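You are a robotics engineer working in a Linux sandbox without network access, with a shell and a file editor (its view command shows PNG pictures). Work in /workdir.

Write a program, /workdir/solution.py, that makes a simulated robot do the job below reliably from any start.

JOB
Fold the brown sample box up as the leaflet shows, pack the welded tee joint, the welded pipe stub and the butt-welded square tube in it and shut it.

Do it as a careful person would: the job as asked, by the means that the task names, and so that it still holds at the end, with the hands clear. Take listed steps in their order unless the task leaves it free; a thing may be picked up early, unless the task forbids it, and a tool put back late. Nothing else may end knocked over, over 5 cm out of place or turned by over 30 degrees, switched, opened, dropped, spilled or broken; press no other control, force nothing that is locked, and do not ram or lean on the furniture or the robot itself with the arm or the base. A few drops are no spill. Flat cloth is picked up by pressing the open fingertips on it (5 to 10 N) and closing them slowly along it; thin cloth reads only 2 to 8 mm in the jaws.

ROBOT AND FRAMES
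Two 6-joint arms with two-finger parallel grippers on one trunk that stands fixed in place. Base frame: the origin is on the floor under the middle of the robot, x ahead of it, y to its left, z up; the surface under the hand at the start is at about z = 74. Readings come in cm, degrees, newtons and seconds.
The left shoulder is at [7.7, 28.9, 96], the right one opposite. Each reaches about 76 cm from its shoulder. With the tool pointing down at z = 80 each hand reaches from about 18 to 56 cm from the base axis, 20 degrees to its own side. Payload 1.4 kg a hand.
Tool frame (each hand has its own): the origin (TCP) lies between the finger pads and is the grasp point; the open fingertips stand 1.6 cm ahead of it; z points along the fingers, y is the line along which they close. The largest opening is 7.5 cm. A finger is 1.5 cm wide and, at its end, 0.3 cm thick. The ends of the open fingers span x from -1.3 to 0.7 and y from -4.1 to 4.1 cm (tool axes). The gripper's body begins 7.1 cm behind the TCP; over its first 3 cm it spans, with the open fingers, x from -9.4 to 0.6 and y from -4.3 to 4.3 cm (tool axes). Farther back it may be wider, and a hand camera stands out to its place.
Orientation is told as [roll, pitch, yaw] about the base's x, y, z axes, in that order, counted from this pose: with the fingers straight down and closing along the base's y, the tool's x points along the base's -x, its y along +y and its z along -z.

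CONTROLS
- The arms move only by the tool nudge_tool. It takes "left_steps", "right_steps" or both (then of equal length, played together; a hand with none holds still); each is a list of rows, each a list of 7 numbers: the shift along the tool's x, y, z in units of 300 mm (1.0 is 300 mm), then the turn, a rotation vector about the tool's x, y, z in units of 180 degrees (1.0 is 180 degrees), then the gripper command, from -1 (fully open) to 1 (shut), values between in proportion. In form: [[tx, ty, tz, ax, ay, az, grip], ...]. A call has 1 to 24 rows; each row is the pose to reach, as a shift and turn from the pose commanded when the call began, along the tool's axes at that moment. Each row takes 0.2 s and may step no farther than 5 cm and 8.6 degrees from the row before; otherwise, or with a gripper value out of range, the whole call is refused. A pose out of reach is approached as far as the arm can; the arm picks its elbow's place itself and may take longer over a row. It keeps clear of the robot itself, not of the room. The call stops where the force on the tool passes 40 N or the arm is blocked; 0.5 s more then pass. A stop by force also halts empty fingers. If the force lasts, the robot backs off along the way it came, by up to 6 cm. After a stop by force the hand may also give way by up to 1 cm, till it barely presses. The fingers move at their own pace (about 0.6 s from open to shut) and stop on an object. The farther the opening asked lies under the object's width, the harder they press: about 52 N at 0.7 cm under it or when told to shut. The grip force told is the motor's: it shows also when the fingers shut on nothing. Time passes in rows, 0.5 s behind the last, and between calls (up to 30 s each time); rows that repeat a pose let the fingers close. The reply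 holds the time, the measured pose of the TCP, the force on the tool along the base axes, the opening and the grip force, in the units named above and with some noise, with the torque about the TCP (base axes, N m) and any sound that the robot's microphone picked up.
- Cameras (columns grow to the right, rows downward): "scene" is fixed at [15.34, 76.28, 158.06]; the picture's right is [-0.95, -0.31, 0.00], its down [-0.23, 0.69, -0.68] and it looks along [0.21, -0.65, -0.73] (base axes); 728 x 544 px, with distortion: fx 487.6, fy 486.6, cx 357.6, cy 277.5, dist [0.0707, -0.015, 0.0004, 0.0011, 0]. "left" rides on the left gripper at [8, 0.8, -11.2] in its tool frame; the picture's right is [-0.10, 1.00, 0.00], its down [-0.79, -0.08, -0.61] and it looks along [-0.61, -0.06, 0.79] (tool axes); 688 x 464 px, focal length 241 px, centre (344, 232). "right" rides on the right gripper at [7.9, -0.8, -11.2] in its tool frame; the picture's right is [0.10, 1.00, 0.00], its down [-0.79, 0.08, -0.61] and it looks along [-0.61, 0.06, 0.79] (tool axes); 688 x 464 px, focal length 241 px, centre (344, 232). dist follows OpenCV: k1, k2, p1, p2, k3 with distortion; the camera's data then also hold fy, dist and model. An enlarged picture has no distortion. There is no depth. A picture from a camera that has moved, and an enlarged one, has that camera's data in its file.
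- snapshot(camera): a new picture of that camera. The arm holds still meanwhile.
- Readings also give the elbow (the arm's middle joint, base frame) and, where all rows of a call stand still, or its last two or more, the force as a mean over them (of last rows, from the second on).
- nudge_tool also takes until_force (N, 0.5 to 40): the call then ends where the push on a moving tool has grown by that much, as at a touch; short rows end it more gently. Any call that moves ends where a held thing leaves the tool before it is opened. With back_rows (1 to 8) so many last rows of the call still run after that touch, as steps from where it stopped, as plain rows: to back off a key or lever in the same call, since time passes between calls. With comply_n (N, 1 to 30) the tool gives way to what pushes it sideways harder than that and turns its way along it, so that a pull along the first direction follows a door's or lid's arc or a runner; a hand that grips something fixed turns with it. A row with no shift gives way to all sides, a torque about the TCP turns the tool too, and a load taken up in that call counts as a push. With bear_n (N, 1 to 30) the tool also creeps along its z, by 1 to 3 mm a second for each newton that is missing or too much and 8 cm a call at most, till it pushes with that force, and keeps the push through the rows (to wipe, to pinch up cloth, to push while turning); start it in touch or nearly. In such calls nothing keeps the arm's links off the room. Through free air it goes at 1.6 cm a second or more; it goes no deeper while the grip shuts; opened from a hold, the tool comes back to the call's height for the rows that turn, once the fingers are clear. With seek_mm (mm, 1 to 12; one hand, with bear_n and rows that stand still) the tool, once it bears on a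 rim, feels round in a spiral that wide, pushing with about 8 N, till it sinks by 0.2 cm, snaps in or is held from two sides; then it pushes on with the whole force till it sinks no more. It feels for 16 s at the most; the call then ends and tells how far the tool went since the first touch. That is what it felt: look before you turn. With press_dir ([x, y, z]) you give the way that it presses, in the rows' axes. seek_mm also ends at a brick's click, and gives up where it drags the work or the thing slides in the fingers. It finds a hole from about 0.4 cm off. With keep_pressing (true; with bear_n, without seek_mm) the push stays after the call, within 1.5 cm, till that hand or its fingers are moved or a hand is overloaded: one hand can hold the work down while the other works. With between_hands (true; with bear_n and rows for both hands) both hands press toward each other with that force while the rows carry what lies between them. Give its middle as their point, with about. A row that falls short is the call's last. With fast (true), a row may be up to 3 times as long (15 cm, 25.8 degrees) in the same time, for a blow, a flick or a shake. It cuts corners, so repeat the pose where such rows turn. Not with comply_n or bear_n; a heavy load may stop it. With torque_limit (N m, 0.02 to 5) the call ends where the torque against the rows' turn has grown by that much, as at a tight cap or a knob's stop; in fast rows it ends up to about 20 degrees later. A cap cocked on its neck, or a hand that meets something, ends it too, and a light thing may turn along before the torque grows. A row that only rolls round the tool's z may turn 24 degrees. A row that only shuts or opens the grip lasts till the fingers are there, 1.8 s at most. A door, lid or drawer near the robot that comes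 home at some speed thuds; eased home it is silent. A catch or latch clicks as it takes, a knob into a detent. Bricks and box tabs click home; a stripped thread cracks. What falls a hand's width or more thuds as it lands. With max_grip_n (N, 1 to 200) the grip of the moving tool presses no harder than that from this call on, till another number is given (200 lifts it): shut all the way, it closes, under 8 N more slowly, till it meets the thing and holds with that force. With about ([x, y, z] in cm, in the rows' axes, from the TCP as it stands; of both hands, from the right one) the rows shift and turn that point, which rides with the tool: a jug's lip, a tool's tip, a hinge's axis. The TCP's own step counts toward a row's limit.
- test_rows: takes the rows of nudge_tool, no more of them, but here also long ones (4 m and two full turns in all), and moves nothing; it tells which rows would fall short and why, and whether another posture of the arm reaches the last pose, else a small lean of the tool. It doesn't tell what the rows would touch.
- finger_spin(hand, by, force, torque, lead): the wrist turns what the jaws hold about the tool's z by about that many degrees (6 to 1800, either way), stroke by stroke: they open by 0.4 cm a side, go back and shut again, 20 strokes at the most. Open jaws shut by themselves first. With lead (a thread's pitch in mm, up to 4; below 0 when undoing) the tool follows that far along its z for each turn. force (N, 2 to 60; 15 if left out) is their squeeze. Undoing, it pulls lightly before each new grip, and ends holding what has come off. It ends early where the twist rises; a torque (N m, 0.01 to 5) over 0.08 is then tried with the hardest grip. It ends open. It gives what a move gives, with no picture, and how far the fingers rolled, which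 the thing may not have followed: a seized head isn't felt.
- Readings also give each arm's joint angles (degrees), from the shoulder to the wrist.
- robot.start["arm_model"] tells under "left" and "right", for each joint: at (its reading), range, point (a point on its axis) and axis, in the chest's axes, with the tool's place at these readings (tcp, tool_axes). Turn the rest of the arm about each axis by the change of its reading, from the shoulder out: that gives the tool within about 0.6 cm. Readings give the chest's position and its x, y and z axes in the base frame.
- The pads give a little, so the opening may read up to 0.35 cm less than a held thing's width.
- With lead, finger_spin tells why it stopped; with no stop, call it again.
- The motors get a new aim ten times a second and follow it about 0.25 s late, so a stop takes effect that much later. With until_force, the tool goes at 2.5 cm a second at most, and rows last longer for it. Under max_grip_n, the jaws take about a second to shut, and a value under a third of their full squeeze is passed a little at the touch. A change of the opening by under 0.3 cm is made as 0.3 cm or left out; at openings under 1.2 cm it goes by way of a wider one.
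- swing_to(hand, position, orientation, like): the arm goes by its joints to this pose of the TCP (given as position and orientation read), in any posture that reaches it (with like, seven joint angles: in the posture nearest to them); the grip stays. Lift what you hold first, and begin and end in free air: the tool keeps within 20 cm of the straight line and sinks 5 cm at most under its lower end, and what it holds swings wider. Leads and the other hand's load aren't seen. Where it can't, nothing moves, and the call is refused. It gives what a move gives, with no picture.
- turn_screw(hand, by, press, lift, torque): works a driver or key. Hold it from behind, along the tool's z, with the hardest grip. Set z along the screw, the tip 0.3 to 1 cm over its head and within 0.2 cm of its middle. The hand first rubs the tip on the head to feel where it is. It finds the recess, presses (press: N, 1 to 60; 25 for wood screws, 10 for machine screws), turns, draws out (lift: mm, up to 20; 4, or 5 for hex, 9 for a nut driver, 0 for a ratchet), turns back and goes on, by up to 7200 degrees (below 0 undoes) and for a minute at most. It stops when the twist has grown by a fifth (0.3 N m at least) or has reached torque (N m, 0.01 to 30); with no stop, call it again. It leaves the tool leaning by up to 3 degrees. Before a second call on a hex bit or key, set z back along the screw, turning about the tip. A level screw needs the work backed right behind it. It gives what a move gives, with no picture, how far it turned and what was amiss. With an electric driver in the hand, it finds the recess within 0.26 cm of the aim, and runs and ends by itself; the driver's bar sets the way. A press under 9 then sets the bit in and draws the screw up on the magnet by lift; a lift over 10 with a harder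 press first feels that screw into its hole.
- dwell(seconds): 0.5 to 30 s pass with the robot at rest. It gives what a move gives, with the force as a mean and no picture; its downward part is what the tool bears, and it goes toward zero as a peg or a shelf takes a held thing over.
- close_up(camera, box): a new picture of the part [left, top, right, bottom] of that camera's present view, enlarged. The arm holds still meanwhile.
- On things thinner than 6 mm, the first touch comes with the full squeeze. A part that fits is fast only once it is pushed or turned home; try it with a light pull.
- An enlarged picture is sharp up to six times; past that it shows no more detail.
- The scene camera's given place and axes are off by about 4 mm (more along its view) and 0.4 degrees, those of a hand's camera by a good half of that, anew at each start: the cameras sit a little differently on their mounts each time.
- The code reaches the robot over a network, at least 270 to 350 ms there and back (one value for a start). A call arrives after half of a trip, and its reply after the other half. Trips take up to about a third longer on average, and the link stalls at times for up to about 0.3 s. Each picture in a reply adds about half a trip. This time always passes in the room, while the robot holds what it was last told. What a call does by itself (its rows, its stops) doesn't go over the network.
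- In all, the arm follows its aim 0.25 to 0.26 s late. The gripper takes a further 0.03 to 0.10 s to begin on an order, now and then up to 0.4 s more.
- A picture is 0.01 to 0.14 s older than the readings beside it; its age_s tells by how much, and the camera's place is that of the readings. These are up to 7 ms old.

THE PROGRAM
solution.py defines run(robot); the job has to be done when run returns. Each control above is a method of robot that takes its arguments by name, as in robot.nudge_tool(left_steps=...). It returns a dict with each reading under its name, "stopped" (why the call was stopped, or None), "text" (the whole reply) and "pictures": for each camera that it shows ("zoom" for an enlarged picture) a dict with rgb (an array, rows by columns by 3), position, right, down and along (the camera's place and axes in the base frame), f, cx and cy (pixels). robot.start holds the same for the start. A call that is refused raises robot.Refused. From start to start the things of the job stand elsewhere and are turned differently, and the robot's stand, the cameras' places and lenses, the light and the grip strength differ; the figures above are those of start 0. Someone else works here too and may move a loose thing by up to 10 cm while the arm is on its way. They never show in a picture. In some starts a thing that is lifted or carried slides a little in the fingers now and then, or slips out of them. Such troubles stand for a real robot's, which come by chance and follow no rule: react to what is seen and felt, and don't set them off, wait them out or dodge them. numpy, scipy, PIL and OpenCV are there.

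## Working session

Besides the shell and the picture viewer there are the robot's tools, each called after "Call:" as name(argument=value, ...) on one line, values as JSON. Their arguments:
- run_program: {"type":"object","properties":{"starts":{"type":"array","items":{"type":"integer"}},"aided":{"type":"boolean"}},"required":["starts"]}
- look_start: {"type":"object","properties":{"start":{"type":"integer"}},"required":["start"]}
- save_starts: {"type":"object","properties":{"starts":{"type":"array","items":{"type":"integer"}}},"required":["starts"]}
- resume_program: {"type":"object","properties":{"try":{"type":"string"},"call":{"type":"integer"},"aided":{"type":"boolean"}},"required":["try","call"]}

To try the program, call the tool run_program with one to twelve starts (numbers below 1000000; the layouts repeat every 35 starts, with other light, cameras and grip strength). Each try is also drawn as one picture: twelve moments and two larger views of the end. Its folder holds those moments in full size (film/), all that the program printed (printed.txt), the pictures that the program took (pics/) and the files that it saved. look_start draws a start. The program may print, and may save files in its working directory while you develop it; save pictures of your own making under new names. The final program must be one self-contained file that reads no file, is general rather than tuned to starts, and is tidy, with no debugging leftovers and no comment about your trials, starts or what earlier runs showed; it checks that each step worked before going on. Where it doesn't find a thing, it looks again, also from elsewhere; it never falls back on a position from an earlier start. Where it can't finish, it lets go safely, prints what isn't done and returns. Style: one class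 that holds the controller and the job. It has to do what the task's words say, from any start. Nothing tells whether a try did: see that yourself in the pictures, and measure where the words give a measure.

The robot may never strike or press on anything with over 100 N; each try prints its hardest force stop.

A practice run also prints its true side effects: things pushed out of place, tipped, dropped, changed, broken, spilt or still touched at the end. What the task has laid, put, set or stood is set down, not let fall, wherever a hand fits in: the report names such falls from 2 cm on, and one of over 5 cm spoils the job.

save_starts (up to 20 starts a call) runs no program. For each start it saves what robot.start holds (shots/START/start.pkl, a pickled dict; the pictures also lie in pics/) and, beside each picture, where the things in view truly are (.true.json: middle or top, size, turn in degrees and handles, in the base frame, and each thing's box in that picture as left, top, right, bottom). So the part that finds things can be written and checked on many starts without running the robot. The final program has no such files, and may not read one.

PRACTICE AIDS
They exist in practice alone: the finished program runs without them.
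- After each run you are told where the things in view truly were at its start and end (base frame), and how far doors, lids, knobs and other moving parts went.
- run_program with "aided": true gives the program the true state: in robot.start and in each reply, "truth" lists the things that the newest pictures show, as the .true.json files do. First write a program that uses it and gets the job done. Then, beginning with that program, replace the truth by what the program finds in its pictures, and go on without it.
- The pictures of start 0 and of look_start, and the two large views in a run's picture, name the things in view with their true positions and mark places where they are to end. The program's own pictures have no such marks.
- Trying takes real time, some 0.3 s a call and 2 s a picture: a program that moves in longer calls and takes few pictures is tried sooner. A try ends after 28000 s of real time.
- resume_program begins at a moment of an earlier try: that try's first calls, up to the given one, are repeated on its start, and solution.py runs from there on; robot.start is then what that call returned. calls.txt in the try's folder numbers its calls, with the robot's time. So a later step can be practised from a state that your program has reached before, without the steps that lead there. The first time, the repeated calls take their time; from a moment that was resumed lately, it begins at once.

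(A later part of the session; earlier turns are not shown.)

```bash
cd /workdir; ls; wc -l src/*.py dev/*.py; cat solution.py; tail -30 /tmp/dry/18.txt
```

```text
dev
pics
runs
shots
solution.py
src
src_old9
start0
summ.py
   185 src/a_head.py
   239 src/b_arm.py
   328 src/c_see.py
   147 src/d_find.py
    81 src/d_room.py
   179 src/e_fold.py
   126 src/f_plan.py
   217 src/g_steps.py
   114 src/h_lid.py
   155 src/i_pack.py
    98 src/j_job.py
    20 dev/balls.py
     5 dev/build.py
    13 dev/cam.py
     4 dev/dry.py
    17 dev/dryall.py
    31 dev/geom.py
    11 dev/gview.py
   129 dev/harness.py
  1869 dev/job.py
    29 dev/kin.py
   195 dev/lib.py
    12 dev/mont.py
    10 dev/ov.py
    14 dev/parts_all.py
    24 dev/parts_dbg.py
    21 dev/parts_test.py
    87 dev/prim.py
    12 dev/replay.py
   141 dev/see.py
    11 dev/timing.py
    11 dev/top.py
  4535 total
import sys; sys.path.insert(0,'/workdir/dev')
from harness import *
def run(robot):
    b=Dev(robot,('090_start27',732)); b.show=('BW','L','LF','LLW','RLW')
    b.go(7)
NOT DONE move the samples aside no attempt worked
```

```bash
cd /workdir; cat src/a_head.py src/b_arm.py
```

```text
"""Fold a flat mailer box, pack three welded samples in it and shut it.

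Lengths are in cm, angles in degrees, forces in N. The box's own axes are u
(from its left side to its right side) and v (from its front towards the lid).
"""
from itertools import product
from types import SimpleNamespace

import cv2
import numpy as np
from scipy.ndimage import distance_transform_edt, gaussian_filter, map_coordinates, maximum_filter
from scipy.spatial.transform import Rotation

HANDS = ('left', 'right')
OTHER = {'left': 'right', 'right': 'left'}
SIGN = {'left': 1, 'right': -1}
X, Y, Z = np.eye(3)
DOWN = np.diag([-1., 1., -1.])            # tool axes at roll, pitch and yaw 0
TIP = np.array([0, 0, 1.6])               # fingertips in the tool frame
PAD = np.array([-.3, 0, 1.6])             # middle of their ends
OPEN = 7.5
TABLE, CARD = 74., .3
PLAN_CORNER, PLAN_SIZE = (5, -55), (80, 130)               # the part of the bench that is mapped

UPPER_ARM, FOREARM = 26.4, np.hypot(24.5, 6)
JOINT_RANGE = np.array([[-148, 173], [-88, 118], [2, 175], [-88, 88], [2, 178], [-118, 118.]])
PARKED = {'left': (-85, -20, 100, 80, 90, 0), 'right': (0, -20, 100, 80, 90, 0)}
HULL = np.array([[-.3, 3, 1, 1], [-.3, -3, 1, 1], [0, 3.2, -8.4, 1.4], [0, -3.2, -8.4, 1.4],
                 [-8.3, 3.2, -8, 1.6], [-8.3, -3.2, -8, 1.6], [8.6, 0, -12, 2.4],
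                 [-4.4, 0, -16.6, 4.5]])                   # balls (x, y, z, radius) round a hand
JOINT_STIFFNESS = np.array([80, 80, 80, 10, 10, 10.])      # N m per radian


def vec(*values):
    return np.array(values, float)


def unit(v):
    return np.asarray(v, float) / np.linalg.norm(v)


def cos(angle):
    return np.cos(np.radians(angle))


def sin(angle):
    return np.sin(np.radians(angle))


def tan(angle):
    return np.tan(np.radians(angle))


def atan2(y, x):
    return np.degrees(np.arctan2(y, x))


def wrap(angle, period=360):
    return (angle + period / 2) % period - period / 2


def rot(axis, angle=1.):
    """Rotation by the vector axis * angle."""
    return cv2.Rodrigues(np.radians(np.asarray(axis, float) * angle))[0]


def rotvec(R):
    return Rotation.from_matrix(R).as_rotvec(degrees=True)


def tool_axes(z, x):
    """Tool orientation with the fingers along z and the camera towards x."""
    z = unit(z)
    x = unit(x - (x @ z) * z)
    return np.stack([x, np.cross(z, x), z], 1)


def steps(a, b, size):
    """Evenly spaced values after a, up to and with b."""
    return np.linspace(a, b, int(abs(b - a) / size) + 2)[1:]


def through(*corners, size=8):
    """Tuples that lead from corner to corner, with no value changing by more than `size`."""
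    corners = np.array(corners, float)
    return [a + (b - a) * t for a, b in zip(corners, corners[1:])
            for t in steps(0, 1, size / max(size, abs(b - a).max()))]


def blank_panels():
    """The die cut: name -> (parent, point on the crease, outward direction, outline)."""
    def both(half):
        return half + [(-u, v) for u, v in half[::-1]]

    def flip(outline, su, sv=1):
        return [(su * u, sv * v) for u, v in outline]

    side = [(10.15, -8.45), (15.45, -8.45), (15.45, 8.45), (10.15, 8.45)]
    ear = [(10.5, 8.32), (15.3, 8.32), (15.3, 12.3), (14.35, 14.3), (10.5, 14.3)]
    wing = [(9.7, 14.5), (10.7, 14.8), (11.55, 15.4), (12.4, 16.3), (13.25, 17.6),
            (14.2, 19.6), (14.2, 27.9), (9.7, 29.55)]
    panels = {
        'base': (None, (0, 0), (0, 0), both([(10.15, -8.65), (10.15, 8.65)])),
        'front wall': ('base', (0, -8.65), (0, -1), both([(10.2, -14.), (10.2, -8.65)])),
        'wall top': ('front wall', (0, -13.96), (0, -1), both([(9.85, -14.64), (9.85, -13.96)])),
        'inner wall': ('wall top', (0, -14.64), (0, -1), both([(9.6, -19.8), (9.85, -14.64)])),
        'back wall': ('base', (0, 8.65), (0, 1), both([(10.2, 8.65), (10.2, 14.)])),
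        'lid': ('back wall', (0, 13.96), (0, 1), both([(9.7, 13.96), (9.7, 30.28)])),
        'lid flap': ('lid', (0, 30.28), (0, 1), both([(9.15, 30.28), (8.1, 34.8)]))}
    for name, su in (('left', -1), ('right', 1)):
        panels[f'{name} side'] = ('base', (su * 10.15, 0), (su, 0), flip(side, su))
        for end, sv in (('front', -1), ('back', 1)):
            panels[f'{name} {end} ear'] = (f'{name} side', (su * 12.9, sv * 8.32), (0, sv),
                                           flip(ear, su, sv))
        panels[f'{name} lid wing'] = ('lid', (su * 9.7, 23.7), (su, 0), flip(wing, su))
    return panels


def prism(outline, height):
    return np.array([(x, y, z) for x, y in outline for z in (0, height)])


def slab(length, width, height):
    return prism(product((-length / 2, length / 2), (-width / 2, width / 2)), height)


# The samples as convex pieces, lying along x.
SAMPLES = {'tee joint': [slab(7, 4.4, .5), slab(7, .5, 2.7)],
           'pipe stub': [slab(4.6, 4.6, .5), prism([(1.5 * cos(a), 1.5 * sin(a)) for a in range(0, 360, 30)], 2.7)],
           'square tube': [slab(8, 2.5, 2.5)]}
LANES = {'tee joint': -5.7, 'pipe stub': 0, 'square tube': 5.7}        # where they lie in the box (u)
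PANELS = blank_panels()
NAMES = list(PANELS)
PARENTS = np.array([NAMES.index(PANELS[name][0] or name) for name in NAMES])
# Flaps that are taken by their edge: their length, and where along the crease that can be done.
FLAPS = {'left side': (5.3, (-5, 0, 5)), 'right side': (5.3, (-5, 0, 5)),
         'left lid wing': (4.5, (-1.5, 1.5)), 'right lid wing': (4.5, (-1.5, 1.5)),
         'lid flap': (4.52, (-3, 0, 3)), 'wall top': (5.84, (3.3,))}

# The way of the finger that rolls the front in: its tip's distance inside the front crease and
# height over it, the tool's angle, the opening, and the push inward and down.
ROLL = [(0, 9.3, 72, 4.5, 2.5, 0), (1.3, 9.2, 72, 5, 3, 1), (2.5, 8.6, 72, 5, 3, 3), (3.2, 7.8, 72, 5.2, 3, 4),
        (3.4, 6.8, 72, 5.2, 1, 6), (3.4, 5.8, 74, 5, 0, 7), (3.3, 4.8, 78, 4.6, 0, 8), (3.1, 3.6, 84, 4, 0, 8),
        (3, 2.4, 90, 3.6, 0, 8), (2.9, 1.3, 92, 3.5, 0, 6)]

# Layout of the estimated state: each arm's errors (6 joints, foot, camera mount),
# the scene camera's error, the box (x, y, yaw) and the angle of every crease.
ARM = {'left': np.arange(15), 'right': np.arange(15, 30)}
SCENE = np.arange(30, 36)
BOX = np.arange(36, 39)
CREASE = {name: 39 + i for i, name in enumerate(NAMES[1:])}
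STATES = 39 + len(CREASE)


class Trouble(Exception):
    """An attempt at a step has to be given up."""


class BoxPacker:
    """The controller and the job."""

    def __init__(self, robot):
        self.robot = robot
        self.reply = start = robot.start
        self.command = {h: self.reading(h) for h in HANDS}
        self.jaws = {h: OPEN for h in HANDS}
        self.scene = {**start['pictures']['scene'], 'name': 'scene'}
        self.mount = {}
        for h in HANDS:
            p, R = self.command[h]
            picture = start['pictures'][h]
            self.mount[h] = (R.T @ (picture['position'] - p), R.T @ self.camera_axes(picture))
        self.state = np.zeros(STATES)
        spread = np.full(STATES, .2)
        for h in HANDS:
            spread[ARM[h]] = [.7, .7, .7, 4, 2.5, 2.5, 1.8, .8, .8, .2, .2, .2, .25, .25, .25]
        spread[SCENE] = [.4, .4, .4, .35, .35, .35]
        self.covariance = np.diag(spread ** 2)
        self.bench_edge, self.bench_end, self.room = 15, -55, np.full(PLAN_SIZE, 50.)
        self.parts, self.packed, self.load = {}, {}, None
        self.clicks, self.task = 0, 'find the box'
        self.borders = [self.border(name) for name in NAMES]
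        self.edges = self.edge_samples()
        self.carried_by = np.array([[self.hangs_on(a, b) for b in CREASE] for a in NAMES])

    # ------------------------------------------------------------------ kinematics

    @staticmethod
    def joints_for(hand, p, R):
        """Joint angles for tool poses, and how much reach is to spare."""
        s = SIGN[hand]
        x, y, z = np.moveaxis(p - R @ vec(4.4, 0, 16.63) - vec(6, 30 * s, 96), -1, 0)
        azimuth = atan2(y, x)
        ahead = cos(azimuth)[..., None] * R[..., 0, :] + sin(azimuth)[..., None] * R[..., 1, :]
        aside = cos(azimuth)[..., None] * R[..., 1, :] - sin(azimuth)[..., None] * R[..., 0, :]
        pitch = atan2(ahead[..., 2], -R[..., 2, 2])
        sideways = atan2(aside[..., 2], np.hypot(ahead[..., 2], R[..., 2, 2]))
        out, up = np.hypot(x, y) - 2 - 7.4 * sin(pitch), z + 7.4 * cos(pitch)
        span = np.hypot(out, up)
        bend = np.degrees(np.arccos(np.clip(
            (span ** 2 - UPPER_ARM ** 2 - FOREARM ** 2) / (2 * UPPER_ARM * FOREARM), -1, 1)))
        shoulder = atan2(out, up) - atan2(FOREARM * sin(bend), UPPER_ARM + FOREARM * cos(bend))
        elbow = bend + atan2(6, 24.5)
        raised = cos(pitch) * R[..., 2, 0] - sin(pitch) * ahead[..., 0]
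        roll = atan2(-cos(sideways) * aside[..., 0] - sin(sideways) * raised,
                     -cos(pitch) * ahead[..., 0] - sin(pitch) * R[..., 2, 0])
        q = np.stack([-s * azimuth, shoulder, elbow, 180 - pitch - shoulder - elbow,
                      90 + s * sideways, s * roll], -1)
        return q, UPPER_ARM + FOREARM - span

    @staticmethod
    def pose_for(hand, q):
        """Tool position and axes at these joint angles, with the joints' axes and places."""
        s = SIGN[hand]
        heading = rot(Z, -s * q[0])
        foot = vec(6, 30 * s, 96)
        shoulder = foot + 2 * heading[:, 0]
        elbow = shoulder + heading @ rot(Y, q[1]) @ (UPPER_ARM * Z)
        knuckle = elbow + heading @ rot(Y, q[1] + q[2] - 90) @ vec(24.5, 0, 6)
        link = heading @ rot(Y, q[1] + q[2] + q[3] - 180)
        wrist = knuckle - 7.4 * link[:, 2]
        R = link @ rot(X, s * (q[4] - 90)) @ rot(Z, s * q[5]) @ DOWN
        axes = np.array([-s * Z, *[heading[:, 1]] * 3, s * link[:, 0], -s * R[:, 2]])
        places = np.array([foot, shoulder, elbow, knuckle, wrist, wrist])
        return wrist + 4.4 * R[:, 0] + 16.63 * R[:, 2], R, axes, places

    def reading(self, hand):
        angles = self.reply[f'{hand}_orientation']
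        return (np.array(self.reply[f'{hand}_position']),
                Rotation.from_euler('xyz', angles, degrees=True).as_matrix() @ DOWN)

    def truly(self, hand, p, R, state=None):
        """Where the tool really is when it reads p and R."""
        errors = (self.state if state is None else state)[ARM[hand]]
        p, R, axes, places = self.pose_for(hand, self.joints_for(hand, p, R)[0] + errors[:6])
        return p + errors[6:9], R, axes, places + errors[6:9]

    def tool(self, hand):
        return self.truly(hand, *self.reading(hand))[:2]

    def point(self, hand, at=TIP):
        p, R = self.tool(hand)
        return p + R @ at

    def width(self, hand):
        return self.reply[f'{hand}_gripper_width']

    def aim(self, hand, point, R, at=TIP, push=None):
        """The command that puts the tool's point `at` on `point`, pushing with force `push`."""
        errors = self.state[ARM[hand]]
        q, spare = self.joints_for(hand, point - R @ at - errors[6:9], R)
        if spare < 0:
            raise Trouble(f'the {hand} hand cannot reach {point.round()}')
        if push is not None:
            _, _, axes, places = self.pose_for(hand, q)
            torques = np.cross(axes, (point - errors[6:9] - places) / 100) @ push
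            lead = np.degrees(torques / JOINT_STIFFNESS)
            offset = np.linalg.norm(self.pose_for(hand, q + lead)[0] - self.pose_for(hand, q)[0])
            q = q + lead * min(1, 9.2 / max(offset, 1))
        return self.pose_for(hand, q - errors[:6])[:2]

    def freedom(self, hand, p, R):
        """How far (degrees) a command is from the nearest joint limit."""
        q, spare = self.joints_for(hand, p, R)
        return min((q - JOINT_RANGE[:, 0]).min(), (JOINT_RANGE[:, 1] - q).min(), 8 * spare)

    def ease(self, hand, points, R, but=None):
        """Room (degrees; a cm counts four) that the arm has with its fingertips at these poses."""
        errors = self.state[ARM[hand]]
        p = points - R @ PAD
        q, spare = self.joints_for(hand, p - errors[6:9], R)
        q = q - errors[:6]
        joints = np.minimum(q - JOINT_RANGE[:, 0], JOINT_RANGE[:, 1] - q).min(-1)
        balls = p[..., None, :] + HULL[:, :3] @ np.swapaxes(R, -1, -2)
        room = self.clearance(balls, but) - HULL[:, 3]
        bench = balls[..., 2:, 2] - HULL[2:, 3] - TABLE
        footing = np.where(points[..., 2] < TABLE + .5, points[..., 0] - self.bench_edge - 1, 9)
        return np.min([joints, 8 * spare, 4 * room.min(-1), 4 * bench.min(-1), 4 * footing], 0)

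    def clearance(self, points, but=None):
        """Distance from the robot's own platform, the wall, and what stands or lies on the bench."""
        x, y, z = np.moveaxis(points, -1, 0)
        platform = np.hypot(np.maximum(x - 15, 0), np.maximum(abs(z - 89) - 3, 0))
        standing = map_coordinates(self.room, [x - PLAN_CORNER[0], y - PLAN_CORNER[1]], order=1, mode='nearest')
        lying = [np.maximum(np.hypot(x - part.centre[0], y - part.centre[1]) - 3.5, z - TABLE - 2)
                 for part in self.parts.values() if part is not but]
        return np.min([platform, y - self.bench_end, standing + .2 * (z - TABLE), *lying], 0)

    def body(self, hand, p, R, width):
        """Balls (x, y, z, radius) that cover the hand, then the arm."""
        balls = [(x, side * (width / 2 + (1.6 - z) * .12), z, r) for side in (-1, 1)
                 for z, xs, r in ((1., (-.3,), .5), (-.2, (-1.2, 0), .6),
                                  (-1.6, (-2.3, -1.2, -.1), .75), (-3.1, (-3.4, -1.8, -.2), .9),
                                  (-4.7, (-4.7, -2.5, -.3), 1.05),
                                  (-6.3, (-8.3, -6.3, -4.3, -2.3, -.3), 1.2)) for x in xs]
        balls += [(x, y, -8.6, 1.5) for x in (-8, -4.4, -.8) for y in (-3, 0, 3)]
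        balls += [(-4.4, 0, z, 3.3) for z in (-11, -14, -17)] + [(-8.8, 0, -11, 2)]
        balls += [(x, 0, -12, .9) for x in (0, 2, 4, 6)] + [(8.6, 0, -12, 2.4)]
        balls = np.array(balls)
        p, R, axes, (_, shoulder, elbow, knuckle, wrist, _) = self.truly(hand, p, R)
        balls[:, :3] = balls[:, :3] @ R.T + p
        out = SIGN[hand] * axes[4]
        ahead = rot(axes[1], atan2(6, 24.5)) @ unit(knuckle - elbow)
        arm = [(*(wrist + 6 * out), 4.4), (*(.6 * knuckle + .4 * wrist + 4.5 * out), 4.)]
        arm += [(*(knuckle - back * ahead), 4.2) for back in (0, 6, 12, 18, 24.5)]
        arm += [(*(shoulder + (elbow - shoulder) * t), 4.5) for t in (1, .8, .55, .3)]
        return np.vstack([balls, arm])

    @staticmethod
    def gap(a, b):
        return (np.linalg.norm(a[:, None, :3] - b[None, :, :3], axis=2)
                - a[:, None, 3] - b[None, :, 3]).min()

    # ------------------------------------------------------------------ motion

    def call(self, name, **arguments):
        reply = getattr(self.robot, name)(**arguments)
        if 'left_position' in reply:
            self.reply = reply
            self.clicks += str(reply.get('heard')).count('click')
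        return reply

    def rows(self, hand, way, step, turn):
        """Cut a way of (position, axes[, opening]) commands into short rows."""
        rows = []
        (p0, R0), w0 = self.command[hand], self.jaws[hand]
        for p, R, *opening in way:
            w = opening[0] if opening else w0
            spin = rotvec(R0.T @ R)
            n = max(1, int(np.ceil(max(np.linalg.norm(p - p0) / step,
                                       np.linalg.norm(spin) / turn) - 1e-6)))
            rows += [(p0 + (p - p0) * t, R0 @ rot(spin, t), w0 + (w - w0) * t)
                     for t in np.arange(1, n + 1) / n]
            p0, R0, w0 = p, R, w
        return rows

    def move(self, ways, step=3., turn=7., hold=0, **options):
        """Play one way for each hand named. Returns why it was stopped, or None."""
        rows = {h: self.rows(h, way, step, turn) for h, way in ways.items()}
        n = max(map(len, rows.values())) + hold
        rows = {h: r + r[-1:] * (n - len(r)) for h, r in rows.items()}
        for first in range(0, n, 24):
            arguments = dict(options)
            for h in rows:
                p0, R0 = self.command[h]
                arguments[f'{h}_steps'] = [
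                    [*(R0.T @ (p - p0) / 30).tolist(), *(rotvec(R0.T @ R) / 180).tolist(),
                     float(np.clip(1 - 2 * w / OPEN, -1, 1))]
                    for p, R, w in rows[h][first:first + 24]]
            reply = self.call('nudge_tool', **arguments)
            for h in rows:
                *self.command[h], self.jaws[h] = rows[h][first:first + 24][-1]
            if self.load and self.width(self.load[0]) < .2:
                raise Trouble(f'the {self.load[1]} slipped from the fingers')
            stopped = reply['stopped'] or ('out of reach' if 'out of reach' in reply['text'] else None)
            if stopped:
                rest = {h: [self.command[h]] for h in HANDS}
                self.command = {h: self.reading(h) for h in HANDS}
                if 'held thing left' not in stopped:
                    return stopped
                row = first + int(stopped.split('row ')[1].split()[0]) - 1
                rest.update({h: r[row:] for h, r in rows.items()})
                return self.move(rest, max(step, 3), max(turn, 7), **options)
        return None

    def set_jaws(self, hand, width, hold=3, **options):
        return self.move({hand: [(*self.command[hand], width)]}, hold=hold, **options)

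    def parked(self, hand):
        return np.linalg.norm(self.command[hand][0] - self.pose_for(hand, PARKED[hand])[0]) < 3

    def park(self, hand):
        if not self.parked(hand):
            self.travel(hand, self.pose_for(hand, PARKED[hand])[:2], OPEN)

    def route(self, hand, goal, detour, floor):
        """Commands that rise, pass over the box and the samples with even joint moves, and come down."""
        tops = [self.rim()] + [SAMPLES['square tube'][0] @ rot(Z, part.yaw).T + vec(*part.centre, TABLE)
                               for part in self.parts.values()]
        tops = np.vstack(tops)

        def rise(pose):
            balls = self.body(hand, *pose, OPEN)[:-6]
            near = np.linalg.norm(balls[:, None, :2] - tops[:, :2], axis=2) < balls[:, 3:] + 5
            below = np.maximum(np.where(near, tops[:, 2], 0).max(1) + 2.8, TABLE + floor)
            return max(0, (below + balls[:, 3] - balls[:, 2]).max())

        def joints(pose, lift):
            q = self.joints_for(hand, pose[0] + lift * Z, pose[1])[0]
            return np.clip(q, JOINT_RANGE[:, 0] + 2, JOINT_RANGE[:, 1] - 2)

        a, b = (joints(pose, rise(pose)) for pose in (self.command[hand], goal))
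        span = (abs(b - a) + 3 * np.abs(detour)) * [1.4, 1, 1, 1, 1, 1]
        poses = [self.pose_for(hand, a + (b - a) * t + np.multiply(detour, sin(180 * t)))[:2]
                 for t in np.linspace(0, 1, 2 + int(span.max() / 7))]
        lifts = maximum_filter([rise(pose) for pose in poses], 3)
        return [self.pose_for(hand, joints(pose, lift))[:2] for pose, lift in zip(poses, lifts)] + [goal]

    def travel(self, hand, goal, width=None, floor=6):
        """Go to the command `goal` by the route that keeps clearest of the other arm and the room."""
        other = self.body(OTHER[hand], *self.reading(OTHER[hand]), self.width(OTHER[hand]))
        routes = []
        for out, back in ((0, 0), (0, 15), (20, 0), (20, 15), (-15, 15), (35, 25)):
            route = self.route(hand, goal, (-out, -back, back, 0, 0, 0), floor)
            bodies = [self.body(hand, *pose, OPEN) for pose in route[1:-2]]
            gaps = [min(self.gap(b, other) - 1, (self.clearance(b[:-4, :3]) - b[:-4, 3]).min()) for b in bodies]
            routes.append((np.square(np.minimum(np.array(gaps) - 1, 0)).sum() + len(routes), route))
            if routes[-1][0] < len(routes) + 1:
                break
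        first, *rest = min(routes, key=lambda route: route[0])[1]
        width = self.jaws[hand] if width is None else width
        if self.move({hand: [first] + [(*pose, width) for pose in rest]}, step=4.5, turn=8.4, hold=1):
            raise Trouble(f'the {hand} arm was stopped on its way')
        p, R = self.reading(hand)
        if np.linalg.norm(p - goal[0]) > 2 or np.linalg.norm(rotvec(R.T @ goal[1])) > 5:
            self.command[hand] = p, R
            self.move({hand: [goal]}, hold=1)

    def settle(self, hand, goal):
        """Take out what the soft joints leave between the command and the reading."""
        p, R = self.reading(hand)
        command = self.command[hand]
        self.move({hand: [(command[0] + goal[0] - p, goal[1] @ R.T @ command[1])]}, hold=1)
```

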